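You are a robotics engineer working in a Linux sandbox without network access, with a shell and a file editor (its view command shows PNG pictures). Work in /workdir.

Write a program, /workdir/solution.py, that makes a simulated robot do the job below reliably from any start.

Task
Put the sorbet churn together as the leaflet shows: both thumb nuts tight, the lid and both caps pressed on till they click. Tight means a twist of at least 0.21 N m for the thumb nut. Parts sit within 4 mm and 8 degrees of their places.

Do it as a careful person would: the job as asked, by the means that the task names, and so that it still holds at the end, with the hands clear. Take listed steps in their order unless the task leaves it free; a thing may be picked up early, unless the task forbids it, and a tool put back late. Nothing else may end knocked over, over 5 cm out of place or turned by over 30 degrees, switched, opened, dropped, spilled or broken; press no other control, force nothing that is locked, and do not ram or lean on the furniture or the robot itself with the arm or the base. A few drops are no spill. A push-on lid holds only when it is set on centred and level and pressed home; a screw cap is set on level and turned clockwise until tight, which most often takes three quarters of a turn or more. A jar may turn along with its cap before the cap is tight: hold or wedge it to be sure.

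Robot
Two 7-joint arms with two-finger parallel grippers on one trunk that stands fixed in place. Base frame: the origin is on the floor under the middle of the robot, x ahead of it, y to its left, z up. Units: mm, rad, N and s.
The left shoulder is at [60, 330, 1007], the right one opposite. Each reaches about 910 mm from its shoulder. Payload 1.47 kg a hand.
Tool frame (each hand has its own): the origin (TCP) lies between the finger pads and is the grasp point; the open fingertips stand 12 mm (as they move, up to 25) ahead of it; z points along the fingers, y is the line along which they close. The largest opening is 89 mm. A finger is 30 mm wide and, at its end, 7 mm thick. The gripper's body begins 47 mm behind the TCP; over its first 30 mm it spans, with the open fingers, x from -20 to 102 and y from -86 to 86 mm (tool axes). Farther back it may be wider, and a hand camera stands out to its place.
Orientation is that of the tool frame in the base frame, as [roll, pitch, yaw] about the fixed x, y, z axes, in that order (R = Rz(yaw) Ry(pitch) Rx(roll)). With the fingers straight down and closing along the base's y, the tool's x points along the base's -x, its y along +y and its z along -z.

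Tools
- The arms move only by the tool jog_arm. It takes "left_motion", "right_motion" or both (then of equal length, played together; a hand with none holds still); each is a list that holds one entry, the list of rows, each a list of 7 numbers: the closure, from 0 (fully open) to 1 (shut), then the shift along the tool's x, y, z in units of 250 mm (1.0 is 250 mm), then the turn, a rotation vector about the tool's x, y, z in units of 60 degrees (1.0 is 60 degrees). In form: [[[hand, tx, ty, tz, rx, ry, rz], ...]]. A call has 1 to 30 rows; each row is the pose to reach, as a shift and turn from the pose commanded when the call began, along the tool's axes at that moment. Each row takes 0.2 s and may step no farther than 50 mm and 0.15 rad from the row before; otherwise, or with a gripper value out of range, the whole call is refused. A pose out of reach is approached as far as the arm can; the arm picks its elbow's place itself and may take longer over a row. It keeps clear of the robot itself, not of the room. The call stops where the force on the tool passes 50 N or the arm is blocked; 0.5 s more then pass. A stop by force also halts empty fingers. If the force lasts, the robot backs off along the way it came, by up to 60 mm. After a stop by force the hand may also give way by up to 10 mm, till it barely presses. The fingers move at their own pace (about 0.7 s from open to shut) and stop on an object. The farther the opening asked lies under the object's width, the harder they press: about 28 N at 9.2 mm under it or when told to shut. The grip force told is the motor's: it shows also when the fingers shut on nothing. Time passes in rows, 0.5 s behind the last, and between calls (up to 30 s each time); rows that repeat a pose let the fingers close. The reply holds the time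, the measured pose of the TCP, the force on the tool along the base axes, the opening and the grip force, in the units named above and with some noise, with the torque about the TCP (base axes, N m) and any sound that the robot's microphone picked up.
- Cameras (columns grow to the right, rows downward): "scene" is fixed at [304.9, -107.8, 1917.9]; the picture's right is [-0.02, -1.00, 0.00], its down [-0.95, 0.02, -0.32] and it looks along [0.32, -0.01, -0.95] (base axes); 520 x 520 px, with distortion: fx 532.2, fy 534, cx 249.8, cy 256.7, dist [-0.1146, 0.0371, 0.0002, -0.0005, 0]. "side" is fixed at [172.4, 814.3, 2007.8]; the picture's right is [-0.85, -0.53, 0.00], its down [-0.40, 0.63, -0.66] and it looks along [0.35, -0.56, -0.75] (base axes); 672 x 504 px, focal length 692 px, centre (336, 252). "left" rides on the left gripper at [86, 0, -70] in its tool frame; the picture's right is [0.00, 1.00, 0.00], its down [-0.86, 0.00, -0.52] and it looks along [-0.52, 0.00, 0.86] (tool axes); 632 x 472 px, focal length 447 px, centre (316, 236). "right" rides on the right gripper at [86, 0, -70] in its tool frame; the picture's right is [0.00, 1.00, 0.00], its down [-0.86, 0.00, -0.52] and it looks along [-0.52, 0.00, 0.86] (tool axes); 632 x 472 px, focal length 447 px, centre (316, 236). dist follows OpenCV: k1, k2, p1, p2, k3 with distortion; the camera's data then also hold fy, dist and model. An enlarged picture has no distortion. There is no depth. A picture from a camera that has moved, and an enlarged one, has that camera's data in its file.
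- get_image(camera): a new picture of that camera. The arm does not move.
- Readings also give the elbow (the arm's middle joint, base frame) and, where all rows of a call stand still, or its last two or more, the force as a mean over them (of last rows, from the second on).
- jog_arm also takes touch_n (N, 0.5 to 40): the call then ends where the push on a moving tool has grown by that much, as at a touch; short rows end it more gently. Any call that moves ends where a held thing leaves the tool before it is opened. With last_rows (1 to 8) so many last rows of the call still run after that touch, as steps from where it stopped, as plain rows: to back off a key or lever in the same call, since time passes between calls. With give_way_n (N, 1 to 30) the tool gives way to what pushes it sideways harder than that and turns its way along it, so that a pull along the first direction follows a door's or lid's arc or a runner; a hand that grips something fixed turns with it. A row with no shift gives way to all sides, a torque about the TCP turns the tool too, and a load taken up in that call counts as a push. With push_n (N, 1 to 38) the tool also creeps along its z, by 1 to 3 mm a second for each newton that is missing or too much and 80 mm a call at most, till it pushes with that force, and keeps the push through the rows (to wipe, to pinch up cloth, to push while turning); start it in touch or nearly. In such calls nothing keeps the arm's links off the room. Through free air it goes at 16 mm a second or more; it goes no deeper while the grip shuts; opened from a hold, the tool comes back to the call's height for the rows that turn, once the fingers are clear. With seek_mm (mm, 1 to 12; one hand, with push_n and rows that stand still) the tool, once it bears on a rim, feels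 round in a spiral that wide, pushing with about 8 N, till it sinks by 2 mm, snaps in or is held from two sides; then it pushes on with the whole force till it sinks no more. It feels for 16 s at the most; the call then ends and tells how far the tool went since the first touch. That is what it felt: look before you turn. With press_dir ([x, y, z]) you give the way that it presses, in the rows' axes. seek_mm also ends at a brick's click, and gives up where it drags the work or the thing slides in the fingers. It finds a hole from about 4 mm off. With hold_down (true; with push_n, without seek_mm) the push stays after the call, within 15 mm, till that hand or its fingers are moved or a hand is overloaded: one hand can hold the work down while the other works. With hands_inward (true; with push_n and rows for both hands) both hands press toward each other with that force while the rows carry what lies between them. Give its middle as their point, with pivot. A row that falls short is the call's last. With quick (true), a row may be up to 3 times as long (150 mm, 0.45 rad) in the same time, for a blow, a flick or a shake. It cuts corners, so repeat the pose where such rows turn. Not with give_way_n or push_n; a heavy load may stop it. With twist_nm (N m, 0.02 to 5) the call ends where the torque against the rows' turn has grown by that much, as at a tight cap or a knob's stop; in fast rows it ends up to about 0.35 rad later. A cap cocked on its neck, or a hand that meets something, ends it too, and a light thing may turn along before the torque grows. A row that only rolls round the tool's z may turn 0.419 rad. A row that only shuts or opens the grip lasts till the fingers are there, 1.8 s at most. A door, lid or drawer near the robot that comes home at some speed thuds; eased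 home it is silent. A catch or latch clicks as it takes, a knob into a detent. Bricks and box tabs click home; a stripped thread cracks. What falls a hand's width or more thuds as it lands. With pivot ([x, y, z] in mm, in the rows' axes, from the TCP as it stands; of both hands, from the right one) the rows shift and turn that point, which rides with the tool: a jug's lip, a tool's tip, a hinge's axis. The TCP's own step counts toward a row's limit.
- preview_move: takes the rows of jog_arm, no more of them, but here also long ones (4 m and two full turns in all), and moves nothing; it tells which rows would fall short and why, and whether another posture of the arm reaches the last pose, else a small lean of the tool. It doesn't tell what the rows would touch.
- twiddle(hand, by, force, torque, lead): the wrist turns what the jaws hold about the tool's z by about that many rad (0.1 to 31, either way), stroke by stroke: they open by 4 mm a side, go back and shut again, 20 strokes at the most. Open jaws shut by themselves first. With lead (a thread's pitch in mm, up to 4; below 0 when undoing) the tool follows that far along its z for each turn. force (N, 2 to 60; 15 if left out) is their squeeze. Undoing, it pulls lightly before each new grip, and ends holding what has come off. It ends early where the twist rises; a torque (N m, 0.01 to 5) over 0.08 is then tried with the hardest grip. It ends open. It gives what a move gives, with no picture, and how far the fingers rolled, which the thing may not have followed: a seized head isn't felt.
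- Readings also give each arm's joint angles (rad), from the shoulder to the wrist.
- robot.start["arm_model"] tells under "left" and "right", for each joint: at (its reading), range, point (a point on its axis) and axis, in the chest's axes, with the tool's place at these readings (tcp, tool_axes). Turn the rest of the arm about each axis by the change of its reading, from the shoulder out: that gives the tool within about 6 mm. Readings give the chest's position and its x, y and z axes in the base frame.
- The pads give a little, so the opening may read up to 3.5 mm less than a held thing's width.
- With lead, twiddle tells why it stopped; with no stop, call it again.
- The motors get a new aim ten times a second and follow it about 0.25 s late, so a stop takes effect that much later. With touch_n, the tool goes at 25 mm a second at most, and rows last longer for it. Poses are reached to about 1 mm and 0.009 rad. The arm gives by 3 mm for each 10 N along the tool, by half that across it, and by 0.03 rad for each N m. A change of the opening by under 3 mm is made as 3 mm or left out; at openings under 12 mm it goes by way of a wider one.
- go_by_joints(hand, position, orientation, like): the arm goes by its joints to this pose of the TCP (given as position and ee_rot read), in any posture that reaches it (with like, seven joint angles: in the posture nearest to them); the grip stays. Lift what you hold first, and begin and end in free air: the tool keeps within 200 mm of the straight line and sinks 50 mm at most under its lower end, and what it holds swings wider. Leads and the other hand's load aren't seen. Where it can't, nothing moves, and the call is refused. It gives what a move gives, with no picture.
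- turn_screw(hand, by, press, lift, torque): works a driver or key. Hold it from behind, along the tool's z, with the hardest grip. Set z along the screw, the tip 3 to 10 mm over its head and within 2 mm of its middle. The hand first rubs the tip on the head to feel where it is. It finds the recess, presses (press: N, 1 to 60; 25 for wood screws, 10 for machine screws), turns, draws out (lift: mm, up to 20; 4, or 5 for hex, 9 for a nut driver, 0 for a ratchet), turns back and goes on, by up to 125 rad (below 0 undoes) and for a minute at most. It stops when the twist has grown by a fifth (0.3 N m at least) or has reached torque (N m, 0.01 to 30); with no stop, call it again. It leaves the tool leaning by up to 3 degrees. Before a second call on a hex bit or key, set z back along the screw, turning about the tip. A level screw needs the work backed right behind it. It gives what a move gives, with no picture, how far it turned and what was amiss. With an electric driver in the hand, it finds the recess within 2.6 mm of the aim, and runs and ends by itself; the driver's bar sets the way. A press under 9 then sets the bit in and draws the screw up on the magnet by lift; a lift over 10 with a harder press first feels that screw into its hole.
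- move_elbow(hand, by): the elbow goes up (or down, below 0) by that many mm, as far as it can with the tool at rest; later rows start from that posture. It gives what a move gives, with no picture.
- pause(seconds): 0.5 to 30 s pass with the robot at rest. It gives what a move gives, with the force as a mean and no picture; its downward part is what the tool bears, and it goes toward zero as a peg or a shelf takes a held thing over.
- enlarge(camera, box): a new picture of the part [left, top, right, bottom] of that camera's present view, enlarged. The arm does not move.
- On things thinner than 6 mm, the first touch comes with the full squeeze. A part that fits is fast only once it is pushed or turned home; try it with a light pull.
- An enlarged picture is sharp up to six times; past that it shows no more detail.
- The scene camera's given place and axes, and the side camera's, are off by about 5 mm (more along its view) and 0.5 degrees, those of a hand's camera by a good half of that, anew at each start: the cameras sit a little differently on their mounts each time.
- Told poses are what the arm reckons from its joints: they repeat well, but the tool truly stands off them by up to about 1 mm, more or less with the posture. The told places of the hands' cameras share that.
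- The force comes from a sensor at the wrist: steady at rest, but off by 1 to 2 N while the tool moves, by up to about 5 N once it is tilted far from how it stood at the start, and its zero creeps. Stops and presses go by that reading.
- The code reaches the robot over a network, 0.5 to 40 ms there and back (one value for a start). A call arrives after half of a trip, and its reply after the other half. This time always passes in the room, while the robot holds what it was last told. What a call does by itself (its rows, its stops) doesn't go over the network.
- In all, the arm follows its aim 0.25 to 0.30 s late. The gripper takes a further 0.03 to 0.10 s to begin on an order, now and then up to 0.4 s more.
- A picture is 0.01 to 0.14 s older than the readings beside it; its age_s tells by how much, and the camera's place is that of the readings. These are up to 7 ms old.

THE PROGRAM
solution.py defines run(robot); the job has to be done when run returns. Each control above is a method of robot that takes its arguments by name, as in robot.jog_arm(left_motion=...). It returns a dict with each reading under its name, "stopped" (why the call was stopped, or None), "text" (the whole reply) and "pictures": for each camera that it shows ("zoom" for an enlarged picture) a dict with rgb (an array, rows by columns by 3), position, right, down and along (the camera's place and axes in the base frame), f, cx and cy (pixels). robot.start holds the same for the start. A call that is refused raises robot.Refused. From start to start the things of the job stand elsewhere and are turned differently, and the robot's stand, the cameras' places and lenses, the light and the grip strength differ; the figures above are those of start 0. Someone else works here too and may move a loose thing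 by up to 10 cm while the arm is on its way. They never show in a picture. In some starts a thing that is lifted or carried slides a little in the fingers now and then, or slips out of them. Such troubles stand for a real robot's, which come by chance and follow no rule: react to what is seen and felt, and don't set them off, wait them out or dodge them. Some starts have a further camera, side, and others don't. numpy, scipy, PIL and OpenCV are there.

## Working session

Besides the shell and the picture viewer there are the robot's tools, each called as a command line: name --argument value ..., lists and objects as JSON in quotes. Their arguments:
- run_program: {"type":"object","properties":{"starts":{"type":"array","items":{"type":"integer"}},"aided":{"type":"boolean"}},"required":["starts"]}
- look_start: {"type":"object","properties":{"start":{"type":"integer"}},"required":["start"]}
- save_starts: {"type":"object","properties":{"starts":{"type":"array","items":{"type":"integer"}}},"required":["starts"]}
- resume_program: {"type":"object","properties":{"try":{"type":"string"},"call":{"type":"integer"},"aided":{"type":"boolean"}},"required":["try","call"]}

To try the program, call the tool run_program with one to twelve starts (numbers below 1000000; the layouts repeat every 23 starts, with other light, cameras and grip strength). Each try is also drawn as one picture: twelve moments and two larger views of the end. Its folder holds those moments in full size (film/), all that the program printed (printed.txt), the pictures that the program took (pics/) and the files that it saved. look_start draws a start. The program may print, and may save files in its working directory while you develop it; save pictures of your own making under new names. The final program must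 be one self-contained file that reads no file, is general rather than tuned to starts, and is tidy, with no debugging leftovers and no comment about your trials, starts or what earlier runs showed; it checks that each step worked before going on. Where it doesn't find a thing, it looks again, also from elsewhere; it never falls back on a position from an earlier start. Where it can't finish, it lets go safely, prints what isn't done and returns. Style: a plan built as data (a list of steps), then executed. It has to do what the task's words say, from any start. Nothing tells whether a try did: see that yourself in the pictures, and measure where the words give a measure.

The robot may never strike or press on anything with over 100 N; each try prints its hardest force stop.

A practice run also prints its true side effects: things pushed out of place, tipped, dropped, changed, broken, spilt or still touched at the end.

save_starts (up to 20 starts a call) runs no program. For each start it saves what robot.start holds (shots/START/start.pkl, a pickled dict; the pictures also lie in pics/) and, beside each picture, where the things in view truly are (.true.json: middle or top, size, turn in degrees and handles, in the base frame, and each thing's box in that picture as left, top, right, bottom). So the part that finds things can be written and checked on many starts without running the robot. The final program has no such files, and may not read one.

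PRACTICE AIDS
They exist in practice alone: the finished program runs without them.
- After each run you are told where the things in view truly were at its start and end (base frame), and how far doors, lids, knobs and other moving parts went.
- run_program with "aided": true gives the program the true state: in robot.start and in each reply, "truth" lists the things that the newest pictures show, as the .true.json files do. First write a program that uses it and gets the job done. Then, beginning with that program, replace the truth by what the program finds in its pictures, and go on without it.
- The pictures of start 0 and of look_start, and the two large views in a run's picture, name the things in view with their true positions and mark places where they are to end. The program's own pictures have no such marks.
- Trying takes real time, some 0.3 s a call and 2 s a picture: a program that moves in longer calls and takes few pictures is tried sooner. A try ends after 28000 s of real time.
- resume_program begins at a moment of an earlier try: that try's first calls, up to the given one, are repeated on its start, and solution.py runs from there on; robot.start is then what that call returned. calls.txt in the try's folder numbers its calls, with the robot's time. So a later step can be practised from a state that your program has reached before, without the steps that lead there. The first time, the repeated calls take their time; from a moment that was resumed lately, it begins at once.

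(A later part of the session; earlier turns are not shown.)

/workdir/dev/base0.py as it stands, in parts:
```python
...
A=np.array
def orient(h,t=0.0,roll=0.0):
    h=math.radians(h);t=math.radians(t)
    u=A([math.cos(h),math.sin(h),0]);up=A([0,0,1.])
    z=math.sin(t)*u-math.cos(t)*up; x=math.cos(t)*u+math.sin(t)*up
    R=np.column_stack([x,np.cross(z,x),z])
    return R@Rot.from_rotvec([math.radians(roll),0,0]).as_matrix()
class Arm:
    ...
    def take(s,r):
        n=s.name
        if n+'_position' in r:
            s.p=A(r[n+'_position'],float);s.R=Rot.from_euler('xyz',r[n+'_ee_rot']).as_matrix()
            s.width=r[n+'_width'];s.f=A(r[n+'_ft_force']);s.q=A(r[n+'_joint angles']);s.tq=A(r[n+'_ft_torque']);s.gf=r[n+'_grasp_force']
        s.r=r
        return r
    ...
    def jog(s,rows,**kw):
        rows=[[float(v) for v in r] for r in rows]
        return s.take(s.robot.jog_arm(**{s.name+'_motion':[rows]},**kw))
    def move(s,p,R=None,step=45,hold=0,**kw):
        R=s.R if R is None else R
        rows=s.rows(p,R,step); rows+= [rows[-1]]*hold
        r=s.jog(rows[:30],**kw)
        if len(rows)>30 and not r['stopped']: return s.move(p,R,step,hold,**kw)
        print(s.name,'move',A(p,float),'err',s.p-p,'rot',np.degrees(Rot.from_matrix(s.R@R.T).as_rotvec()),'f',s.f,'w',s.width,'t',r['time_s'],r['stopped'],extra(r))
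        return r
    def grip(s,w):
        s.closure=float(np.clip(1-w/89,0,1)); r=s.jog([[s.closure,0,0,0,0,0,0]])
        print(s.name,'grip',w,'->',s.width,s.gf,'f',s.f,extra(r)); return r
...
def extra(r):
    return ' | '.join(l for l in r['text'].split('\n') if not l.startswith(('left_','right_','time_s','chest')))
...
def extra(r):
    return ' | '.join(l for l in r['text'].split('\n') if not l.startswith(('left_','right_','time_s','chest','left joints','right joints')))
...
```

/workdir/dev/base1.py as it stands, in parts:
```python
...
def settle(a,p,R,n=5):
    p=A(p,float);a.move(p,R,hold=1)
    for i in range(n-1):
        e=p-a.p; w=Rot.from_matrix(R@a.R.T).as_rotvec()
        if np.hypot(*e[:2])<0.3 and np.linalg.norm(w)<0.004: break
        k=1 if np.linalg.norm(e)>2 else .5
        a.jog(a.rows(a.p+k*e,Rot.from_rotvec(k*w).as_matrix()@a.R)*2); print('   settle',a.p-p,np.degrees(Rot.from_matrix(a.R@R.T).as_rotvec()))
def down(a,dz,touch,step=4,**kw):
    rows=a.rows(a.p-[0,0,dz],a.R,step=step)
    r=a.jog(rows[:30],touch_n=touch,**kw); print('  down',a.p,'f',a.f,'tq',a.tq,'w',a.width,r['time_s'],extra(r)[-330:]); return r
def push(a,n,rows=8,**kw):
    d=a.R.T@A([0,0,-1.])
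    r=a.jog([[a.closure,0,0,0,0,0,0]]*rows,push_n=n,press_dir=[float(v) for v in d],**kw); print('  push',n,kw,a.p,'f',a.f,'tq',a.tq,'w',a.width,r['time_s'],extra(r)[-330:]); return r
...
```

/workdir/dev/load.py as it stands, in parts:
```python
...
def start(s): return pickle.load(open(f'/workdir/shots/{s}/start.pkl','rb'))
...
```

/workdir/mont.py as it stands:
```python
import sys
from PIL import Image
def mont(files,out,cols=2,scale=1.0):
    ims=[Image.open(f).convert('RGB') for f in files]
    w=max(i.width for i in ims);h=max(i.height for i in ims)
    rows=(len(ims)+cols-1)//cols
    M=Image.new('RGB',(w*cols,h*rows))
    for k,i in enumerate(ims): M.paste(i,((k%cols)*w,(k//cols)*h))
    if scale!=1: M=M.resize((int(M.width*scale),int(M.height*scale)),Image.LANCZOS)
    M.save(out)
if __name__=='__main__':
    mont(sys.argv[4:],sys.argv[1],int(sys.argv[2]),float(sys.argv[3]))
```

View /tmp/a.png

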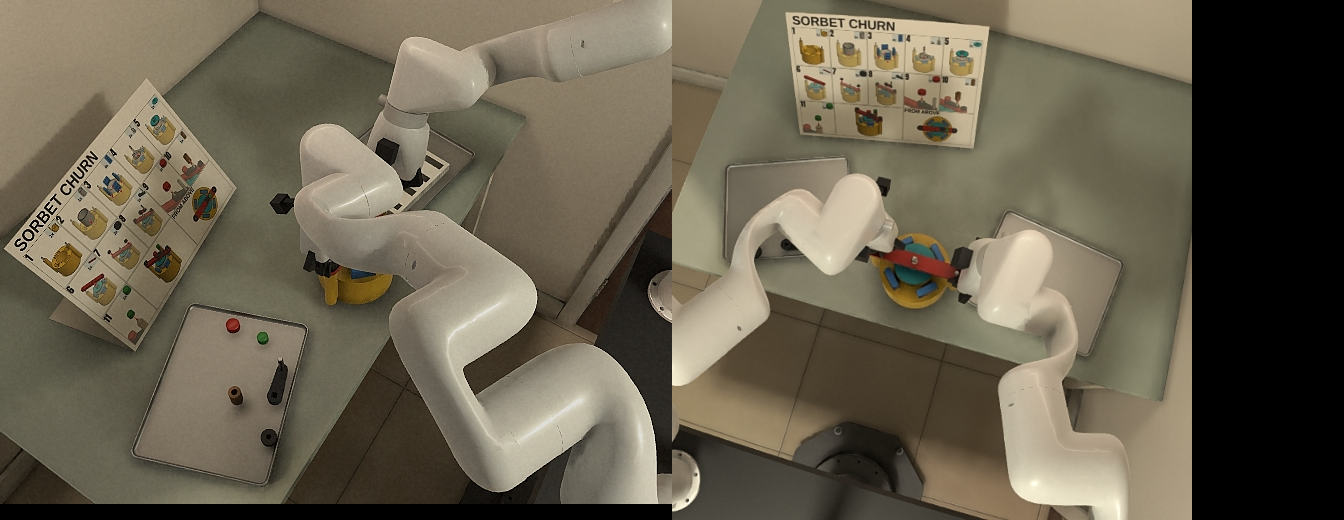

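```bash
cd /workdir; sed -n '/^20[3-9]/,/^235/p' runs/013_start14/calls.txt | tr '\n' ';'; cd dev; cat > e10.py <<'E'
def twid(a,**kw):
    r=a.take(a.robot.twiddle(hand=a.name,**kw)); print('  twiddle',kw,a.p,'f',a.f,'tq',a.tq,'w',a.width,a.q[6],r['time_s'],extra(r)); return r
def yaw(a): return math.degrees(math.atan2(a.R[1,0],a.R[0,0]))
def state(robot):
    r=robot.get_image(camera='left');return [(t['name'][-3:],t['centre'],t['yaw'],t['tilt']) for t in r['truth'] if ('nut' in t['name'] and t['centre'][2]>800) or 'bar' in t['name']]
def turn(a,b,n,d):
    for k in range(n):
        a.jog([[1,0,0,0,0,0,d/60]]*4);b.take(a.r);print('turn',round(yaw(a),1),a.tq,a.f,a.width,'|',b.tq,b.f,state(a.robot),extra(a.r))
def run(robot):
    a=Arm(robot,'left');b=Arm(robot,'right');print(state(robot),a.p,a.width)
    a.closure=.55;settle(a,[a.p[0],a.p[1],884+4+24.8],orient(70));print(state(robot))
    a.grip(0);print(state(robot))
    turn(a,b,6,-4);turn(a,b,16,6)
    b.grip(46);turn(a,b,5,6)
E
cat base0.py base1.py e10.py > ../solution.py
```

```text
203 369.6 s twiddle;204 372.0 s jog_arm;205 376.1 s jog_arm;206 377.1 s jog_arm;207 378.0 s jog_arm;208 379.0 s jog_arm;209 379.9 s jog_arm;210 380.9 s jog_arm;211 383.9 s jog_arm;212 385.3 s jog_arm;213 386.2 s jog_arm;214 387.2 s jog_arm;215 388.1 s jog_arm;216 389.1 s jog_arm;217 390.0 s jog_arm;218 391.6 s jog_arm;219 392.5 s jog_arm;220 392.5 s get_image;221 392.6 s get_image;222 454.6 s twiddle;223 454.6 s get_image;224 474.2 s twiddle;225 474.2 s get_image;226 476.8 s jog_arm;227 477.7 s jog_arm;228 478.6 s jog_arm;229 479.6 s jog_arm;230 480.5 s jog_arm;231 481.5 s jog_arm;232 482.8 s jog_arm;233 484.1 s jog_arm;234 485.5 s jog_arm;235 486.8 s jog_arm;
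```

resume_program --try "013_start14" --call 224 --aided true

```text
start 14: the program ran to its end; ended at 521 s after 64 calls; force stops 0; side effects: churn nut1 is still touched; picture: runs/014_start14/film.png
truly, at the start (base frame, mm): churn tub middle [632.0, -47.0, 818.0], turned -91.0 degrees; steel canister middle [738.0, -402.0, 794.0], turned -99.0 degrees; freezer pack middle [651.0, -225.0, 790.0], turned -9.0 degrees; freezer pack middle [643.0, -274.0, 790.0], turned -9.0 degrees; freezer pack middle [635.0, -324.0, 790.0], turned -9.0 degrees; freezer pack middle [626.0, -373.0, 790.0], turned -9.0 degrees; churn paddle middle [759.0, -278.0, 821.0], turned -99.0 degrees; cross bar middle [784.0, 303.0, 750.0], turned -70.0 degrees; crank middle [625.0, 231.0, 772.0], turned -70.0 degrees; wooden grip middle [673.0, 291.0, 762.0], turned 137.0 degrees; canister lid middle [666.0, 367.0, 755.0], turned -70.0 degrees; thumb nut middle [583.0, 318.0, 751.0], turned -39.0 degrees; thumb nut middle [716.0, 229.0, 751.0], turned 13.0 degrees; red hub cap middle [764.0, 181.0, 751.0], turned -70.0 degrees; green grip cap middle [702.0, 173.0, 751.0], turned -70.0 degrees; baking tray middle [704.0, 285.0, 746.0], turned -70.0 degrees
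truly, at the end (base frame, mm): churn tub middle [632.0, -46.0, 818.0], turned -91.0 degrees; steel canister middle [633.0, -46.0, 804.0], turned -99.0 degrees; freezer pack middle [670.0, -85.0, 800.0], turned -138.0 degrees; freezer pack middle [671.0, -9.0, 800.0], turned -47.0 degrees; freezer pack middle [594.0, -6.0, 800.0], turned -138.0 degrees; freezer pack middle [591.0, -83.0, 800.0], turned -47.0 degrees; churn paddle middle [632.0, -46.0, 835.0], turned -91.0 degrees; cross bar middle [633.0, -46.0, 878.0], turned -92.0 degrees; crank middle [625.0, 231.0, 772.0], turned -70.0 degrees; wooden grip middle [673.0, 291.0, 762.0], turned 137.0 degrees; canister lid middle [633.0, -46.0, 859.0], turned -90.0 degrees; thumb nut middle [583.0, 318.0, 751.0], turned -39.0 degrees; thumb nut middle [634.0, 42.0, 891.0], turned -111.0 degrees; red hub cap middle [764.0, 181.0, 751.0], turned -70.0 degrees; green grip cap middle [702.0, 173.0, 751.0], turned -70.0 degrees; baking tray middle [699.0, -334.0, 753.0], turned -99.0 degrees
 [-0.07  0.04  0.2 ] [ 3.  -0.4  0. ] 26.0 | [-0.03  0.    0.01] [-0.9  0.6  0. ] [('bar', [633.0, -46.0, 878.0], -91.0, 0), ('nut', [634.0, 42.0, 891.0], -66.0, 0)] 
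turn 40.2 [-0.05 -0.06  0.18] [ 2.9 -0.7 -0.1] 26.0 | [-0.04  0.02  0.02] [-0.8  0.8  0.1] [('bar', [633.0, -46.0, 878.0], -91.0, 0), ('nut', [634.0, 42.0, 891.0], -72.0, 0)] 
turn 34.4 [-0.01 -0.02  0.15] [ 3.4 -0.1  0.2] 26.0 | [-0.08  0.06  0.03] [-0.7  0.8  0.2] [('bar', [633.0, -46.0, 878.0], -91.0, 0), ('nut', [634.0, 42.0, 891.0], -77.0, 0)] 
turn 28.2 [-0.05 -0.04  0.19] [ 2.9 -0.4 -0.3] 26.0 | [-0.04  0.03  0.03] [-0.8  0.7  0.2] [('bar', [633.0, -46.0, 878.0], -91.0, 0), ('nut', [634.0, 42.0, 891.0], -83.0, 0)] 
turn 22.4 [ 0.04 -0.12  0.21] [ 4.1 -0.4  0. ] 26.0 | [-0.02  0.    0.06] [-1.3  0.4  0.4] [('bar', [633.0, -46.0, 878.0], -91.0, 0), ('nut', [634.0, 42.0, 891.0], -89.0, 0)] 
turn 16.5 [ 0.02 -0.04  0.18] [-0.4  0.4  0.4] 26.0 | [-0.07  0.05 -0.02] [-0.1  1.  -0.2] [('bar', [633.0, -46.0, 878.0], -91.0, 0), ('nut', [634.0, 42.0, 891.0], -94.0, 0)] 
turn 10.3 [0.06 0.05 0.25] [ 1.2 -1.3 -0.5] 26.0 | [-0.01  0.04 -0.02] [-1.2  0.6  0. ] [('bar', [633.0, -46.0, 878.0], -91.0, 0), ('nut', [634.0, 42.0, 891.0], -100.0, 0)] 
turn 4.4 [-0.11 -0.06  0.19] [2.7 0.4 0. ] 26.0 | [-0.03  0.04 -0.08] [-1.   0.8 -0.1] [('bar', [633.0, -46.0, 878.0], -91.0, 0), ('nut', [634.0, 42.0, 891.0], -106.0, 0)] 
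turn -1.8 [ 0.02 -0.05  0.2 ] [-0.8  0.3 -0.1] 26.5 | [-0.04  0.01  0.  ] [-1.   1.  -0.3] [('bar', [633.0, -46.0, 878.0], -91.0, 0), ('nut', [634.0, 42.0, 891.0], -111.0, 0)] 
right grip 46 -> 46.0 0.1 f [ 0.2  0.4 -0.3] 
turn -7.5 [0.01 0.01 0.45] [-0.3  0.1 -0.3] 27.1 | [-0.03  0.06  0.03] [ 0.5  0.4 -0.3] [('bar', [633.0, -46.0, 878.0], -92.0, 0), ('nut', [634.0, 42.0, 891.0], -111.0, 0)] 
turn -13.6 [-0.2   0.02  0.31] [ 0.6 -0.4 -0.1] 27.6 | [-0.04  0.04  0.02] [ 0.3  0.4 -0.1] [('bar', [633.0, -46.0, 878.0], -92.0, 0), ('nut', [634.0, 42.0, 891.0], -111.0, 0)] 
turn -19.7 [ 0.15 -0.08  0.13] [ 0.1 -0.3  0.1] 28.1 | [-0.03  0.01  0.01] [ 0.1  0.3 -0.4] [('bar', [633.0, -46.0, 878.0], -92.0, 0), ('nut', [634.0, 42.0, 891.0], -111.0, 0)] 
turn -25.7 [-0.13  0.1   0.12] [0.2 0.5 0.2] 28.1 | [-0.01  0.03  0.01] [ 0.2  0.2 -0.2] [('bar', [633.0, -46.0, 878.0], -92.0, 0), ('nut', [634.0, 42.0, 891.0], -111.0, 0)] 
turn -31.9 [-0.05 -0.02 -0.05] [ 0.  -0.6  0.4] 27.1 | [-0.02  0.03  0.01] [ 0.3  0.3 -0.4] [('bar', [633.0, -46.0, 878.0], -92.0, 0), ('nut', [634.0, 42.0, 891.0], -111.0, 0)]
```

```bash
cd /workdir; cut -c1-260 runs/014_start14/printed.txt | grep -v "settle" | head -34; python3 mont.py /tmp/a.png 3 1 $(ls runs/014_start14/pics/*left.png | tail -30 | sed -n '1p;3p;22p')
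```

```text
[('bar', [633.0, -46.0, 878.0], -91.0, 0), ('nut', [634.0, 42.0, 891.0], -49.0, 0)] [633.7  42.2 911. ] 39.1
left move [633.7  42.2 912.8] err [-0.1 -0.2  0.5] rot [ 0.09 -0.25  0.13] f [0.  0.5 0.1] w 39.1 t 477.4 None 
[('bar', [633.0, -46.0, 878.0], -91.0, 0), ('nut', [634.0, 42.0, 891.0], -49.0, 0)]
left grip 0 -> 26.9 25.1 f [ 1.1  0.9 -0.2] 
[('bar', [633.0, -46.0, 878.0], -91.0, 0), ('nut', [634.0, 42.0, 891.0], -49.0, 0)]
turn 73.6 [-0.05 -0.05 -0.1 ] [0.  0.8 0.1] 26.9 | [-0.01  0.01  0.06] [0.1 0.5 0. ] [('bar', [633.0, -46.0, 878.0], -91.0, 0), ('nut', [634.0, 42.0, 891.0], -45.0, 0)] 
turn 77.7 [-0.01 -0.05 -0.04] [-0.3  0.1 -0.4] 26.9 | [-0.05  0.04  0.08] [0.3 0.6 0. ] [('bar', [633.0, -46.0, 878.0], -91.0, 0), ('nut', [634.0, 42.0, 891.0], -41.0, 0)] 
turn 81.8 [-0.07 -0.05 -0.05] [-0.3  0.6 -0.2] 26.9 | [-0.04  0.03  0.09] [0.4 0.7 0. ] [('bar', [633.0, -46.0, 878.0], -91.0, 0), ('nut', [634.0, 42.0, 891.0], -37.0, 0)] 
turn 85.9 [-0.01  0.02 -0.06] [-0.1  0.1  0. ] 26.9 | [-0.02  0.02  0.08] [0.6 0.6 0. ] [('bar', [633.0, -46.0, 878.0], -91.0, 0), ('nut', [634.0, 42.0, 891.0], -33.0, 0)] 
turn 89.7 [-0.06 -0.08 -0.05] [-0.6  0.1  0.1] 26.9 | [-0.05  0.05  0.06] [0.6 0.7 0.1] [('bar', [633.0, -46.0, 878.0], -91.0, 0), ('nut', [634.0, 42.0, 891.0], -29.0, 0)] 
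turn 93.7 [ 0.    0.07 -0.06] [ 0.5  0.1 -0.1] 26.9 | [-0.03  0.    0.08] [ 0.4  0.7 -0.3] [('bar', [633.0, -46.0, 878.0], -91.0, 0), ('nut', [634.0, 42.0, 891.0], -25.0, 0)] 
turn 88.0 [-0.09  0.03  0.09] [-0.6  1.   0. ] 26.0 | [-0.06  0.    0.04] [0.7 0.7 0.1] [('bar', [633.0, -46.0, 878.0], -91.0, 0), ('nut', [634.0, 42.0, 891.0], -26.0, 0)] 
turn 82.0 [-0.05 -0.07  0.11] [-0.1  0.9  0. ] 26.0 | [-0.06  0.06  0.04] [0.4 0.9 0. ] [('bar', [633.0, -46.0, 878.0], -91.0, 0), ('nut', [634.0, 42.0, 891.0], -32.0, 0)] 
turn 76.2 [0.04 0.08 0.12] [ 1.  -0.4 -0.2] 26.0 | [-0.08  0.01 -0.03] [-0.5  0.6 -0.1] [('bar', [633.0, -46.0, 878.0], -91.0, 0), ('nut', [634.0, 42.0, 891.0], -37.0, 0)] 
turn 70.2 [-0.06  0.    0.1 ] [-1.2  0.8  0.7] 26.0 | [0.01 0.06 0.07] [ 0.7  0.9 -0.1] [('bar', [633.0, -46.0, 878.0], -91.0, 0), ('nut', [634.0, 42.0, 891.0], -43.0, 0)] 
turn 64.4 [ 0.   -0.02  0.12] [ 0.3  0.  -0.1] 26.0 | [-0.04  0.    0.  ] [-0.4  0.6  0. ] [('bar', [633.0, -46.0, 878.0], -91.0, 0), ('nut', [634.0, 42.0, 891.0], -48.0, 0)] 
turn 58.3 [-0.02 -0.03  0.13] [ 0.1 -0.4  0.1] 26.0 | [-0.07  0.    0.02] [-0.5  0.9  0. ] [('bar', [633.0, -46.0, 878.0], -91.0, 0), ('nut', [634.0, 42.0, 891.0], -54.0, 0)] 
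turn 52.1 [0.02 0.   0.13] [ 0.5 -0.1 -0.2] 26.0 | [-0.02  0.04  0.01] [-0.2  0.6  0. ] [('bar', [633.0, -46.0, 878.0], -91.0, 0), ('nut', [634.0, 42.0, 891.0], -60.0, 0)] 
turn 46.2 [-0.07  0.04  0.2 ] [ 3.  -0.4  0. ] 26.0 | [-0.03  0.    0.01] [-0.9  0.6  0. ] [('bar', [633.0, -46.0, 878.0], -91.0, 0), ('nut', [634.0, 42.0, 891.0], -66.0, 0)] 
turn 40.2 [-0.05 -0.06  0.18] [ 2.9 -0.7 -0.1] 26.0 | [-0.04  0.02  0.02] [-0.8  0.8  0.1] [('bar', [633.0, -46.0, 878.0], -91.0, 0), ('nut', [634.0, 42.0, 891.0], -72.0, 0)] 
turn 34.4 [-0.01 -0.02  0.15] [ 3.4 -0.1  0.2] 26.0 | [-0.08  0.06  0.03] [-0.7  0.8  0.2] [('bar', [633.0, -46.0, 878.0], -91.0, 0), ('nut', [634.0, 42.0, 891.0], -77.0, 0)] 
turn 28.2 [-0.05 -0.04  0.19] [ 2.9 -0.4 -0.3] 26.0 | [-0.04  0.03  0.03] [-0.8  0.7  0.2] [('bar', [633.0, -46.0, 878.0], -91.0, 0), ('nut', [634.0, 42.0, 891.0], -83.0, 0)] 
turn 22.4 [ 0.04 -0.12  0.21] [ 4.1 -0.4  0. ] 26.0 | [-0.02  0.    0.06] [-1.3  0.4  0.4] [('bar', [633.0, -46.0, 878.0], -91.0, 0), ('nut', [634.0, 42.0, 891.0], -89.0, 0)] 
turn 16.5 [ 0.02 -0.04  0.18] [-0.4  0.4  0.4] 26.0 | [-0.07  0.05 -0.02] [-0.1  1.  -0.2] [('bar', [633.0, -46.0, 878.0], -91.0, 0), ('nut', [634.0, 42.0, 891.0], -94.0, 0)] 
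turn 10.3 [0.06 0.05 0.25] [ 1.2 -1.3 -0.5] 26.0 | [-0.01  0.04 -0.02] [-1.2  0.6  0. ] [('bar', [633.0, -46.0, 878.0], -91.0, 0), ('nut', [634.0, 42.0, 891.0], -100.0, 0)] 
turn 4.4 [-0.11 -0.06  0.19] [2.7 0.4 0. ] 26.0 | [-0.03  0.04 -0.08] [-1.   0.8 -0.1] [('bar', [633.0, -46.0, 878.0], -91.0, 0), ('nut', [634.0, 42.0, 891.0], -106.0, 0)] 
turn -1.8 [ 0.02 -0.05  0.2 ] [-0.8  0.3 -0.1] 26.5 | [-0.04  0.01  0.  ] [-1.   1.  -0.3] [('bar', [633.0, -46.0, 878.0], -91.0, 0), ('nut', [634.0, 42.0, 891.0], -111.0, 0)] 
right grip 46 -> 46.0 0.1 f [ 0.2  0.4 -0.3] 
turn -7.5 [0.01 0.01 0.45] [-0.3  0.1 -0.3] 27.1 | [-0.03  0.06  0.03] [ 0.5  0.4 -0.3] [('bar', [633.0, -46.0, 878.0], -92.0, 0), ('nut', [634.0, 42.0, 891.0], -111.0, 0)] 
turn -13.6 [-0.2   0.02  0.31] [ 0.6 -0.4 -0.1] 27.6 | [-0.04  0.04  0.02] [ 0.3  0.4 -0.1] [('bar', [633.0, -46.0, 878.0], -92.0, 0), ('nut', [634.0, 42.0, 891.0], -111.0, 0)] 
turn -19.7 [ 0.15 -0.08  0.13] [ 0.1 -0.3  0.1] 28.1 | [-0.03  0.01  0.01] [ 0.1  0.3 -0.4] [('bar', [633.0, -46.0, 878.0], -92.0, 0), ('nut', [634.0, 42.0, 891.0], -111.0, 0)] 
turn -25.7 [-0.13  0.1   0.12] [0.2 0.5 0.2] 28.1 | [-0.01  0.03  0.01] [ 0.2  0.2 -0.2] [('bar', [633.0, -46.0, 878.0], -92.0, 0), ('nut', [634.0, 42.0, 891.0], -111.0, 0)] 
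turn -31.9 [-0.05 -0.02 -0.05] [ 0.  -0.6  0.4] 27.1 | [-0.02  0.03  0.01] [ 0.3  0.3 -0.4] [('bar', [633.0, -46.0, 878.0], -92.0, 0), ('nut', [634.0, 42.0, 891.0], -111.0, 0)] 
```

View /tmp/a.png

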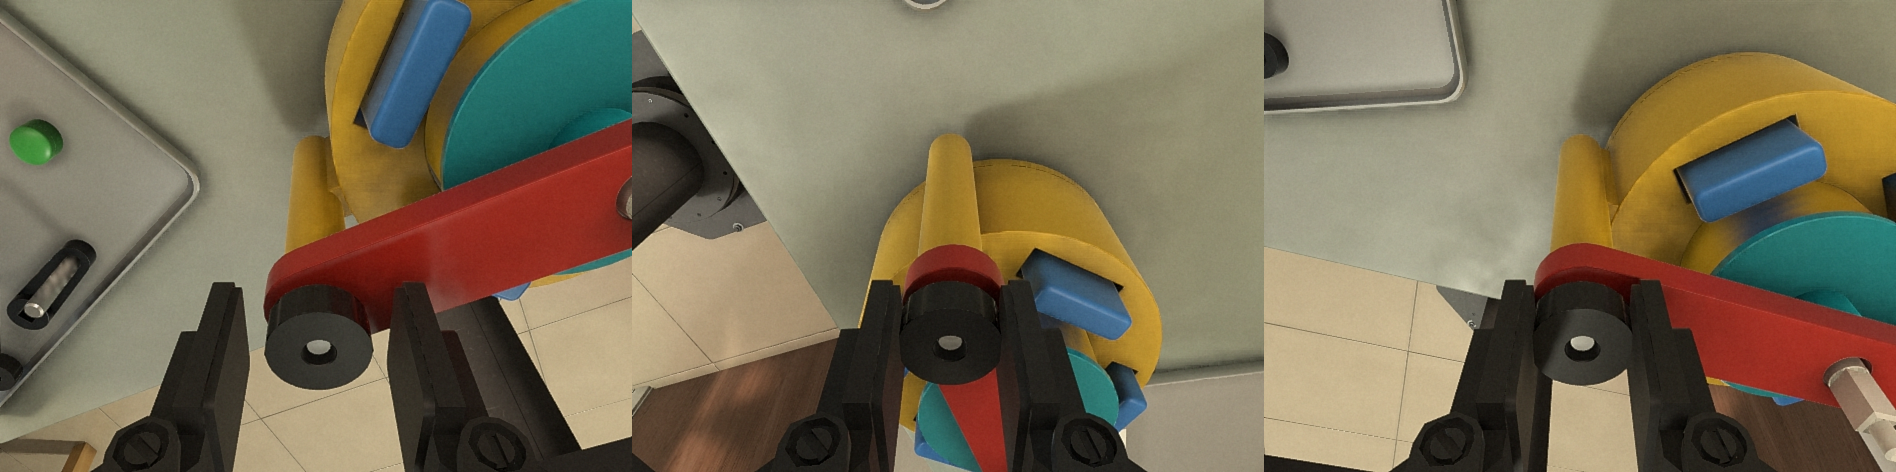

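```bash
cd /workdir/dev
cat > e11.py <<'E'
def twid(a,**kw):
    r=a.take(a.robot.twiddle(hand=a.name,**kw)); print('  twiddle',kw,a.p,'f',a.f,'tq',a.tq,'w',a.width,a.q[6],r['time_s'],extra(r)); return r
def yaw(a): return math.degrees(math.atan2(a.R[1,0],a.R[0,0]))
def unwind(a,h):
    for k in range(2):
        if abs(a.q[6])>1.8: a.move(a.p,Rot.from_rotvec([0,0,-np.sign(a.q[6])*1.2]).as_matrix()@a.R)
    settle(a,[a.p[0],a.p[1],884+5+24.8],orient(h))
def state(robot):
    r=robot.get_image(camera='left');return [(t['name'][-3:],t['centre'],t['yaw'],t['tilt']) for t in r['truth'] if ('nut' in t['name'] and t['centre'][2]>800) or 'tub' in t['name']]
def turn(a,b,n,d):
    for k in range(n):
        a.jog([[1,0,0,0,0,0,d/60]]*4);b.take(a.r);t0=a.tq[2];ts=[]
        for j in range(3): ts.append(a.take(a.robot.pause(seconds=.5))['left_ft_torque'][2])
        print('turn',round(yaw(a),1),t0,ts,a.f,a.width,'|',b.f,state(a.robot),extra(a.r))
def run(robot):
    a=Arm(robot,'left');a.closure=1-40/89;b=Arm(robot,'right')
    unwind(a,0)
    R=orient(-91,-10);P=A([630.5,-134,896])-R[:,2]*24
    b.grip(0);b.move([550,-280,1020],R);b.move(P-R[:,2]*50,R);settle(b,P+[0,0,10],R);down(b,16,4,step=2);push(b,15,rows=4,hold_down=True)
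    robot.get_image(camera='right')
    for i in range(3):
        r=twid(a,by=31,force=15,lead=1.25,torque=0.32);print(state(robot));print(b.take(r) and (b.f,b.tq))
        if 'stopped' in extra(r): break
    unwind(a,40)
    a.grip(0);print(a.tq,state(robot))
    turn(a,b,14,3);turn(a,b,10,-4);turn(a,b,12,4)
E
cat base0.py base1.py e11.py > ../solution.py
```

```text
(no output)
```

resume_program --try "009_start14" --call 203 --aided true

```text
start 14: the program ran to its end; ended at 626 s after 202 calls; force stops 0; side effects: churn tub is still touched; churn nut1 is still touched; picture: runs/015_start14/film.png
truly, at the start (base frame, mm): churn tub middle [632.0, -47.0, 818.0], turned -91.0 degrees; steel canister middle [738.0, -402.0, 794.0], turned -99.0 degrees; freezer pack middle [651.0, -225.0, 790.0], turned -9.0 degrees; freezer pack middle [643.0, -274.0, 790.0], turned -9.0 degrees; freezer pack middle [635.0, -324.0, 790.0], turned -9.0 degrees; freezer pack middle [626.0, -373.0, 790.0], turned -9.0 degrees; churn paddle middle [759.0, -278.0, 821.0], turned -99.0 degrees; cross bar middle [784.0, 303.0, 750.0], turned -70.0 degrees; crank middle [625.0, 231.0, 772.0], turned -70.0 degrees; wooden grip middle [673.0, 291.0, 762.0], turned 137.0 degrees; canister lid middle [666.0, 367.0, 755.0], turned -70.0 degrees; thumb nut middle [583.0, 318.0, 751.0], turned -39.0 degrees; thumb nut middle [716.0, 229.0, 751.0], turned 13.0 degrees; red hub cap middle [764.0, 181.0, 751.0], turned -70.0 degrees; green grip cap middle [702.0, 173.0, 751.0], turned -70.0 degrees; baking tray middle [704.0, 285.0, 746.0], turned -70.0 degrees
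truly, at the end (base frame, mm): churn tub middle [634.0, -45.0, 818.0], turned -93.0 degrees; steel canister middle [635.0, -45.0, 804.0], turned -101.0 degrees; freezer pack middle [670.0, -85.0, 800.0], turned -140.0 degrees; freezer pack middle [675.0, -10.0, 800.0], turned -49.0 degrees; freezer pack middle [598.0, -4.0, 800.0], turned -139.0 degrees; freezer pack middle [592.0, -81.0, 800.0], turned -49.0 degrees; churn paddle middle [634.0, -45.0, 835.0], turned -93.0 degrees; cross bar middle [634.0, -46.0, 878.0], turned -94.0 degrees; crank middle [625.0, 231.0, 772.0], turned -70.0 degrees; wooden grip middle [673.0, 291.0, 762.0], turned 137.0 degrees; canister lid middle [635.0, -46.0, 859.0], turned -92.0 degrees; thumb nut middle [583.0, 318.0, 751.0], turned -39.0 degrees; thumb nut middle [639.0, 42.0, 892.0], turned -17.0 degrees; red hub cap middle [764.0, 181.0, 751.0], turned -70.0 degrees; green grip cap middle [702.0, 173.0, 751.0], turned -70.0 degrees; baking tray middle [699.0, -334.0, 753.0], turned -99.0 degrees
4 -0.2] 26.0 | [-4.1 -3.4 14.5] [('tub', [632.0, -46.0, 818.0], -92.0, 0), ('nut', [635.0, 42.0, 891.0], 2.0, 0)] 
turn 30.0 -0.09 [-0.02, 0.02, -0.04] [ 2.4  0.  -0.1] 26.0 | [-3.8 -3.4 13.9] [('tub', [632.0, -46.0, 818.0], -92.0, 0), ('nut', [635.0, 42.0, 891.0], 6.0, 0)] 
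turn 33.8 -0.05 [0.01, 0.02, -0.02] [ 2.5  0.  -0.1] 26.0 | [-3.2 -2.9 14.1] [('tub', [632.0, -46.0, 818.0], -92.0, 0), ('nut', [635.0, 42.0, 891.0], 10.0, 0)] 
turn 38.0 -0.02 [0.0, -0.01, -0.01] [ 2.3 -0.1 -0.3] 26.0 | [-2.9 -3.1 13.7] [('tub', [632.0, -46.0, 818.0], -92.0, 0), ('nut', [635.0, 42.0, 891.0], 14.0, 0)] 
turn 34.1 0.08 [0.04, 0.05, 0.04] [ 1.5  0.3 -0.3] 26.0 | [-3.6 -3.5 14.2] [('tub', [632.0, -46.0, 818.0], -92.0, 0), ('nut', [635.0, 42.0, 891.0], 10.0, 0)] 
turn 30.0 0.1 [0.08, 0.04, 0.09] [ 2.8 -0.1 -0.2] 26.0 | [-3.6 -3.5 13.9] [('tub', [632.0, -46.0, 818.0], -92.0, 0), ('nut', [635.0, 42.0, 891.0], 6.0, 0)] 
turn 26.1 0.18 [0.11, 0.05, 0.1] [ 1.6  2.  -0.6] 26.0 | [-3.9 -3.8 14.1] [('tub', [632.0, -46.0, 818.0], -92.0, 0), ('nut', [635.0, 42.0, 891.0], 3.0, 0)] 
turn 21.9 0.25 [0.15, 0.1, 0.09] [-1.4  4.1  0.4] 25.5 | [-3.6 -3.6 13.8] [('tub', [632.0, -46.0, 818.0], -92.0, 0), ('nut', [635.0, 42.0, 891.0], -1.0, 0)] 
turn 18.3 0.24 [0.13, 0.17, 0.14] [ 0.8  3.2 -0.1] 26.0 | [-4.1 -3.6 14.2] [('tub', [633.0, -46.0, 818.0], -92.0, 0), ('nut', [636.0, 42.0, 891.0], -4.0, 0)] 
turn 14.1 0.35 [0.22, 0.2, 0.13] [-0.3  3.5  0.1] 26.0 | [-4.1 -3.8 14.2] [('tub', [633.0, -46.0, 818.0], -92.0, 0), ('nut', [636.0, 42.0, 891.0], -7.0, 0)] 
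turn 10.3 0.36 [0.26, 0.16, 0.2] [-0.5  3.6  0. ] 26.0 | [-3.  -3.6 13.9] [('tub', [633.0, -46.0, 818.0], -92.0, 0), ('nut', [636.0, 42.0, 891.0], -11.0, 0)] 
turn 6.3 0.45 [0.32, 0.27, 0.18] [ 0.1  3.2 -0.3] 26.5 | [-4.  -3.8 14.6] [('tub', [633.0, -46.0, 818.0], -92.0, 0), ('nut', [636.0, 42.0, 891.0], -14.0, 0)] 
turn 2.2 0.37 [0.31, 0.25, 0.21] [ 0.3  3.5 -0.1] 26.9 | [-4.8 -3.7 14.7] [('tub', [633.0, -46.0, 818.0], -92.0, 0), ('nut', [636.0, 42.0, 891.0], -14.0, 0)] 
turn -1.8 0.32 [0.31, 0.27, 0.25] [ 0.4  3.9 -0.6] 27.1 | [-5.3 -3.4 14.7] [('tub', [633.0, -45.0, 818.0], -93.0, 0), ('nut', [638.0, 43.0, 892.0], -15.0, 0)] 
turn -5.5 0.28 [0.28, 0.23, 0.24] [ 0.   4.  -0.4] 27.6 | [-5.9 -3.3 15.2] [('tub', [634.0, -45.0, 818.0], -93.0, 0), ('nut', [638.0, 43.0, 892.0], -16.0, 0)] 
turn -9.4 0.34 [0.27, 0.21, 0.23] [0.3 4.8 0.2] 27.6 | [-5.9 -3.7 14.7] [('tub', [634.0, -45.0, 818.0], -93.0, 0), ('nut', [639.0, 42.0, 892.0], -17.0, 0)]
```

```bash
cd /workdir; cut -c1-260 runs/015_start14/printed.txt | grep -v "settle" | sed 's/\[632.0, -46.0, 818.0\]//; s/\[634.0, 42.0, 891.0\]//' 
```

```text
left move [634.   40.9 912.6] err [ 0.3 -0.3 -0.3] rot [-0.04 -0.12 -0.16] f [ 0.   0.2 -0.1] w 40.0 t 372.0 None 
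left move [634.3  40.6 913.8] err [-0.4  0.3  0. ] rot [-0.32  0.11  0.11] f [-0.1  0.  -0.2] w 40.0 t 376.1 None 
right grip 0 -> 0.0 18.5 f [-0.1  0.1  0.1] 
right move [ 550. -280. 1020.] err [0.3 0.2 0.1] rot [-0.03  0.09 -0.03] f [0.  0.3 0. ] w 0.0 t 384.2 None 
right move [ 630.28 -146.85  968.88] err [-0.08 -0.75  1.52] rot [ 0.08 -0.09 -0.  ] f [-0.2  0.1  0.1] w 0.0 t 386.3 None 
right move [ 630.43 -138.17  929.64] err [ 0.07  0.57 -1.14] rot [ 0.08 -0.09  0.11] f [0.2 0.3 0.1] w 0.0 t 388.0 None 
  down [ 630.5 -138.7  920.1] f [0.1 0.  0.4] tq [-0.02  0.03  0.  ] w 0.0 393.8 stopped in row 7 (right hand): the force on the tool changed by as much as was asked; the commanded pose now lies on the row's line, as far along as the tool got
  push 15 {'hold_down': True} [ 630.9 -138.5  919.9] f [-7.4 -2.9 16. ] tq [-0.07  0.27  0.02] w 0.0 395.1 
  twiddle {'by': 31, 'force': 15, 'lead': 1.25, 'torque': 0.32} [633.5  40.8 914.5] f [ 0.2  0.4 -0.2] tq [-0.07  0.02  0.01] w 42.1 0.087 462.0 fingers rolled: 16.109 | strokes: 8 | stopped: the twist at the wrist rose to the torque asked for
[('tub', [632.0, -47.0, 818.0], -91.0, 0), ('nut', [634.0, 41.0, 891.0], -2.0, 0)]
(array([-4.9, -2.2, 14.6]), array([-0.02,  0.19,  0.01]))
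left move [633.5  40.8 913.8] err [0.2 0.2 0.3] rot [-0.    0.15 -0.12] f [-0.1  0.5  0.1] w 39.1 t 464.4 None 
left grip 0 -> 28.1 24.6 f [0.5 0.7 0.1] 
[-0.17 -0.14 -0.01] [('tub', [632.0, -47.0, 818.0], -91.0, 0), ('nut', [634.0, 41.0, 891.0], -2.0, 0)]
turn 37.0 0.14 [0.12, 0.1, 0.02] [0.  0.6 0. ] 27.6 | [-5.4 -2.1 15. ] [('tub', , -92.0, 0), ('nut', , -2.0, 0)] 
turn 33.8 0.12 [0.07, 0.02, -0.01] [-2.4 -0.4 -0.1] 27.6 | [-4.7 -1.8 14.5] [('tub', , -92.0, 0), ('nut', [635.0, 42.0, 891.0], -3.0, 0)] 
turn 31.0 0.14 [0.12, 0.09, 0.06] [ 0.6  2.9 -0.2] 27.1 | [-5.  -1.7 15. ] [('tub', , -92.0, 0), ('nut', [635.0, 42.0, 892.0], -3.0, 0)] 
turn 27.9 0.05 [-0.02, 0.0, -0.02] [ 0.9 -0.7  0. ] 27.1 | [-4.6 -1.6 14.5] [('tub', , -92.0, 0), ('nut', [635.0, 42.0, 891.0], -3.0, 0)] 
turn 24.8 0.02 [-0.01, -0.02, -0.05] [-0.9  2.9  0.6] 26.5 | [-4.8 -1.9 14.7] [('tub', , -92.0, 0), ('nut', [635.0, 42.0, 892.0], -2.0, 0)] 
turn 22.0 -0.06 [-0.01, 0.02, -0.08] [-2.1  1.5  0. ] 26.0 | [-4.5 -1.6 14.5] [('tub', , -92.0, 0), ('nut', [635.0, 42.0, 891.0], -2.0, 0)] 
turn 19.1 0.26 [0.13, 0.09, 0.14] [2.  0.4 0. ] 26.0 | [-5.8 -2.1 15.1] [('tub', , -92.0, 0), ('nut', [636.0, 42.0, 891.0], -3.0, 0)] 
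turn 16.2 0.27 [0.1, 0.22, 0.14] [1.2 1.9 0.1] 26.0 | [-5.5 -2.4 14.7] [('tub', , -92.0, 0), ('nut', [636.0, 42.0, 892.0], -6.0, 0)] 
turn 13.4 0.26 [0.16, 0.15, 0.08] [0.  1.7 0.1] 26.0 | [-6.  -2.2 15.2] [('tub', , -92.0, 0), ('nut', [636.0, 42.0, 891.0], -8.0, 0)] 
turn 10.4 0.43 [0.3, 0.19, 0.13] [-0.7  3.1  0. ] 26.0 | [-5.8 -2.3 14.8] [('tub', [633.0, -46.0, 818.0], -92.0, 0), ('nut', [636.0, 42.0, 892.0], -10.0, 0)] 
turn 7.2 0.32 [0.33, 0.19, 0.2] [0.7 3.2 0.1] 26.0 | [-6.5 -2.8 15.3] [('tub', [633.0, -46.0, 818.0], -92.0, 0), ('nut', [637.0, 42.0, 892.0], -13.0, 0)] 
turn 4.3 0.32 [0.29, 0.2, 0.21] [1.7 3.2 0. ] 26.5 | [-6.4 -2.3 15.1] [('tub', [633.0, -45.0, 818.0], -93.0, 0), ('nut', [637.0, 42.0, 891.0], -14.0, 0)] 
turn 1.3 0.28 [0.28, 0.25, 0.22] [ 0.5  3.4 -0.4] 26.9 | [-6.3 -2.2 15.2] [('tub', [633.0, -46.0, 818.0], -93.0, 0), ('nut', [637.0, 42.0, 892.0], -15.0, 0)] 
turn -1.7 0.37 [0.28, 0.21, 0.23] [0.  3.1 0.3] 27.1 | [-6.5 -2.3 15. ] [('tub', [633.0, -46.0, 818.0], -93.0, 0), ('nut', [637.0, 42.0, 892.0], -16.0, 0)] 
turn 2.0 -0.01 [0.01, 0.0, 0.04] [ 0.2  3.4 -0.3] 26.9 | [-5.8 -2.9 14.6] [('tub', [633.0, -46.0, 818.0], -92.0, 0), ('nut', [636.0, 42.0, 892.0], -15.0, 0)] 
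turn 5.8 0.04 [0.07, 0.06, 0.07] [ 0.8  2.9 -0.1] 26.0 | [-5.5 -2.7 14.6] [('tub', [633.0, -46.0, 818.0], -92.0, 0), ('nut', [636.0, 42.0, 892.0], -15.0, 0)] 
turn 9.7 -0.25 [-0.15, -0.17, -0.11] [-3.4  2.5 -0.4] 26.0 | [-3.6 -2.8 14. ] [('tub', , -92.0, 0), ('nut', , -14.0, 0)] 
turn 13.5 -0.33 [-0.22, -0.14, -0.13] [-2.1  3.1 -0.5] 26.0 | [-3.3 -3.2 13.9] [('tub', , -92.0, 0), ('nut', [635.0, 42.0, 891.0], -11.0, 0)] 
turn 17.7 -0.26 [-0.18, -0.13, -0.08] [-2.6  3.7  0. ] 26.0 | [-3.7 -3.2 14.1] [('tub', , -92.0, 0), ('nut', [635.0, 42.0, 892.0], -6.0, 0)] 
turn 21.9 -0.19 [-0.12, -0.08, -0.07] [-2.4  3.5  0.1] 26.0 | [-3.6 -3.2 14.2] [('tub', , -92.0, 0), ('nut', [635.0, 42.0, 891.0], -2.0, 0)] 
turn 25.8 -0.12 [-0.03, -0.03, -0.01] [ 1.6 -0.4 -0.2] 26.0 | [-4.1 -3.4 14.5] [('tub', , -92.0, 0), ('nut', [635.0, 42.0, 891.0], 2.0, 0)] 
turn 30.0 -0.09 [-0.02, 0.02, -0.04] [ 2.4  0.  -0.1] 26.0 | [-3.8 -3.4 13.9] [('tub', , -92.0, 0), ('nut', [635.0, 42.0, 891.0], 6.0, 0)] 
turn 33.8 -0.05 [0.01, 0.02, -0.02] [ 2.5  0.  -0.1] 26.0 | [-3.2 -2.9 14.1] [('tub', , -92.0, 0), ('nut', [635.0, 42.0, 891.0], 10.0, 0)] 
turn 38.0 -0.02 [0.0, -0.01, -0.01] [ 2.3 -0.1 -0.3] 26.0 | [-2.9 -3.1 13.7] [('tub', , -92.0, 0), ('nut', [635.0, 42.0, 891.0], 14.0, 0)] 
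turn 34.1 0.08 [0.04, 0.05, 0.04] [ 1.5  0.3 -0.3] 26.0 | [-3.6 -3.5 14.2] [('tub', , -92.0, 0), ('nut', [635.0, 42.0, 891.0], 10.0, 0)] 
turn 30.0 0.1 [0.08, 0.04, 0.09] [ 2.8 -0.1 -0.2] 26.0 | [-3.6 -3.5 13.9] [('tub', , -92.0, 0), ('nut', [635.0, 42.0, 891.0], 6.0, 0)] 
turn 26.1 0.18 [0.11, 0.05, 0.1] [ 1.6  2.  -0.6] 26.0 | [-3.9 -3.8 14.1] [('tub', , -92.0, 0), ('nut', [635.0, 42.0, 891.0], 3.0, 0)] 
turn 21.9 0.25 [0.15, 0.1, 0.09] [-1.4  4.1  0.4] 25.5 | [-3.6 -3.6 13.8] [('tub', , -92.0, 0), ('nut', [635.0, 42.0, 891.0], -1.0, 0)] 
turn 18.3 0.24 [0.13, 0.17, 0.14] [ 0.8  3.2 -0.1] 26.0 | [-4.1 -3.6 14.2] [('tub', [633.0, -46.0, 818.0], -92.0, 0), ('nut', [636.0, 42.0, 891.0], -4.0, 0)] 
turn 14.1 0.35 [0.22, 0.2, 0.13] [-0.3  3.5  0.1] 26.0 | [-4.1 -3.8 14.2] [('tub', [633.0, -46.0, 818.0], -92.0, 0), ('nut', [636.0, 42.0, 891.0], -7.0, 0)] 
turn 10.3 0.36 [0.26, 0.16, 0.2] [-0.5  3.6  0. ] 26.0 | [-3.  -3.6 13.9] [('tub', [633.0, -46.0, 818.0], -92.0, 0), ('nut', [636.0, 42.0, 891.0], -11.0, 0)] 
turn 6.3 0.45 [0.32, 0.27, 0.18] [ 0.1  3.2 -0.3] 26.5 | [-4.  -3.8 14.6] [('tub', [633.0, -46.0, 818.0], -92.0, 0), ('nut', [636.0, 42.0, 891.0], -14.0, 0)] 
turn 2.2 0.37 [0.31, 0.25, 0.21] [ 0.3  3.5 -0.1] 26.9 | [-4.8 -3.7 14.7] [('tub', [633.0, -46.0, 818.0], -92.0, 0), ('nut', [636.0, 42.0, 891.0], -14.0, 0)] 
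turn -1.8 0.32 [0.31, 0.27, 0.25] [ 0.4  3.9 -0.6] 27.1 | [-5.3 -3.4 14.7] [('tub', [633.0, -45.0, 818.0], -93.0, 0), ('nut', [638.0, 43.0, 892.0], -15.0, 0)] 
turn -5.5 0.28 [0.28, 0.23, 0.24] [ 0.   4.  -0.4] 27.6 | [-5.9 -3.3 15.2] [('tub', [634.0, -45.0, 818.0], -93.0, 0), ('nut', [638.0, 43.0, 892.0], -16.0, 0)] 
turn -9.4 0.34 [0.27, 0.21, 0.23] [0.3 4.8 0.2] 27.6 | [-5.9 -3.7 14.7] [('tub', [634.0, -45.0, 818.0], -93.0, 0), ('nut', [639.0, 42.0, 892.0], -17.0, 0)] 
```

```bash
cd /workdir
python3 - <<'E'
import pickle,numpy as np,json,glob
from scipy.spatial.transform import Rotation as R
np.set_printoptions(precision=3,suppress=True,linewidth=150)
for s in range(0,20,3):
    d=pickle.load(open(f'shots/{s}/start.pkl','rb'))
    for h in('left','right'):
        c=d['pictures'][h];Rt=R.from_euler('xyz',d[h+'_ee_rot']).as_matrix()
        print(s,h,Rt.T@(np.array(c['position'])-d[h+'_position']),Rt.T@c['along'],Rt.T@c['right'],c['f'],c['cx'],c['cy'],c['rgb'].shape)
rec,_=pickle.load(open('runs/005_start7/rec.pkl','rb'))
for r in rec[:40:2]:
    c=r['pic'];print(r['tag'],r['R'].T@(np.array(c['position'])-r['p']),r['R'].T@c['along'],c.get('age_s'))
E
python3 mont.py /tmp/a.png 4 0.9 shots/{9,11,13,0}/pics/000_scene.png shots/{9,11,13,0}/pics/000_side.png
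```

```text
0 left [ 86.5     0.307 -70.3  ] [-0.518  0.001  0.855] [-0.001  1.    -0.002] 447.4 316.0 236.0 (472, 632, 3)
0 right [ 85.6    -0.309 -69.6  ] [-0.519 -0.     0.855] [-0.  1.  0.] 447.4 316.0 236.0 (472, 632, 3)
3 left [ 86.9     0.307 -70.2  ] [-0.517  0.002  0.856] [-0.     1.    -0.002] 447.4 316.0 236.0 (472, 632, 3)
3 right [ 85.6    -0.579 -69.   ] [-0.517  0.002  0.856] [ 0.     1.    -0.002] 447.4 316.0 236.0 (472, 632, 3)
6 left [ 86.94   -0.17  -69.926] [-0.517  0.002  0.856] [ 0.002  1.    -0.001] 447.4 316.0 236.0 (472, 632, 3)
6 right [ 85.666   0.64  -69.315] [-0.516  0.001  0.856] [ 0.001  1.    -0.001] 447.4 316.0 236.0 (472, 632, 3)
9 left [ 86.701   0.32  -70.   ] [-0.516  0.002  0.857] [-0.     1.    -0.002] 447.4 316.0 236.0 (472, 632, 3)
9 right [ 85.9    -0.208 -69.3  ] [-0.517 -0.     0.856] [-0.001  1.    -0.   ] 447.4 316.0 236.0 (472, 632, 3)
12 left [ 85.24    0.209 -69.93 ] [-0.519  0.     0.855] [-0.001  1.    -0.001] 447.4 316.0 236.0 (472, 632, 3)
12 right [ 87.1    0.02 -69.3 ] [-0.518  0.001  0.855] [ 0.     1.    -0.001] 447.4 316.0 236.0 (472, 632, 3)
15 left [ 85.9    -0.577 -70.1  ] [-0.517  0.001  0.856] [-0.     1.    -0.001] 447.4 316.0 236.0 (472, 632, 3)
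15 right [ 86.461   0.779 -69.073] [-0.517 -0.001  0.856] [-0.001  1.    -0.   ] 447.4 316.0 236.0 (472, 632, 3)
18 left [ 85.46    0.106 -70.071] [-0.517 -0.001  0.856] [-0.001  1.     0.001] 447.4 316.0 236.0 (472, 632, 3)
18 right [ 84.3    -0.539 -64.4  ] [-0.516 -0.002  0.857] [-0.001  1.     0.001] 447.4 316.0 236.0 (472, 632, 3)
fingers [ 86.467  -0.372 -69.894] [-0.518  0.001  0.856] 0.037
fingers [ 86.468  -0.272 -69.894] [-0.518  0.001  0.856] 0.033
fingers [ 86.467  -0.372 -69.894] [-0.518  0.001  0.856] 0.051
canister lid [ 86.698  -0.503 -69.938] [-0.518  0.001  0.856] 0.02
canister lid [ 86.277  -0.614 -69.206] [-0.518  0.     0.855] 0.048
crank [ 86.125  -0.56  -70.028] [-0.518  0.001  0.856] 0.05
wooden grip [ 86.788  -0.719 -69.884] [-0.517 -0.     0.856] 0.02
wooden grip [ 86.29   -0.025 -69.42 ] [-0.517 -0.001  0.856] 0.043
thumb nut [ 86.13   -0.697 -70.029] [-0.517  0.001  0.856] 0.043
red hub cap [ 86.593  -0.551 -69.973] [-0.518 -0.     0.856] 0.049
red hub cap [ 86.448  -0.336 -69.711] [-0.518 -0.001  0.855] 0.049
green grip cap [ 85.699  -0.339 -70.23 ] [-0.517 -0.001  0.856] 0.022
cross bar [ 86.667  -0.308 -69.868] [-0.518 -0.     0.856] 0.037
cross bar [ 86.442  -0.432 -69.671] [-0.517 -0.001  0.856] 0.052
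churn tub [ 85.848  -0.251 -70.355] [-0.518  0.     0.855] 0.031
churn tub [ 86.246  -0.316 -70.232] [-0.517  0.     0.856] 0.026
churn tub [ 85.421  -0.046 -69.526] [-0.518  0.     0.856] 0.026
churn tub [ 86.322   0.582 -69.524] [-0.518  0.     0.855] 0.037
churn tub [ 85.848  -0.814 -69.36 ] [-0.517 -0.001  0.856] 0.03
fingers [ 85.946   0.775 -69.613] [-0.518  0.001  0.855] 0.042
```

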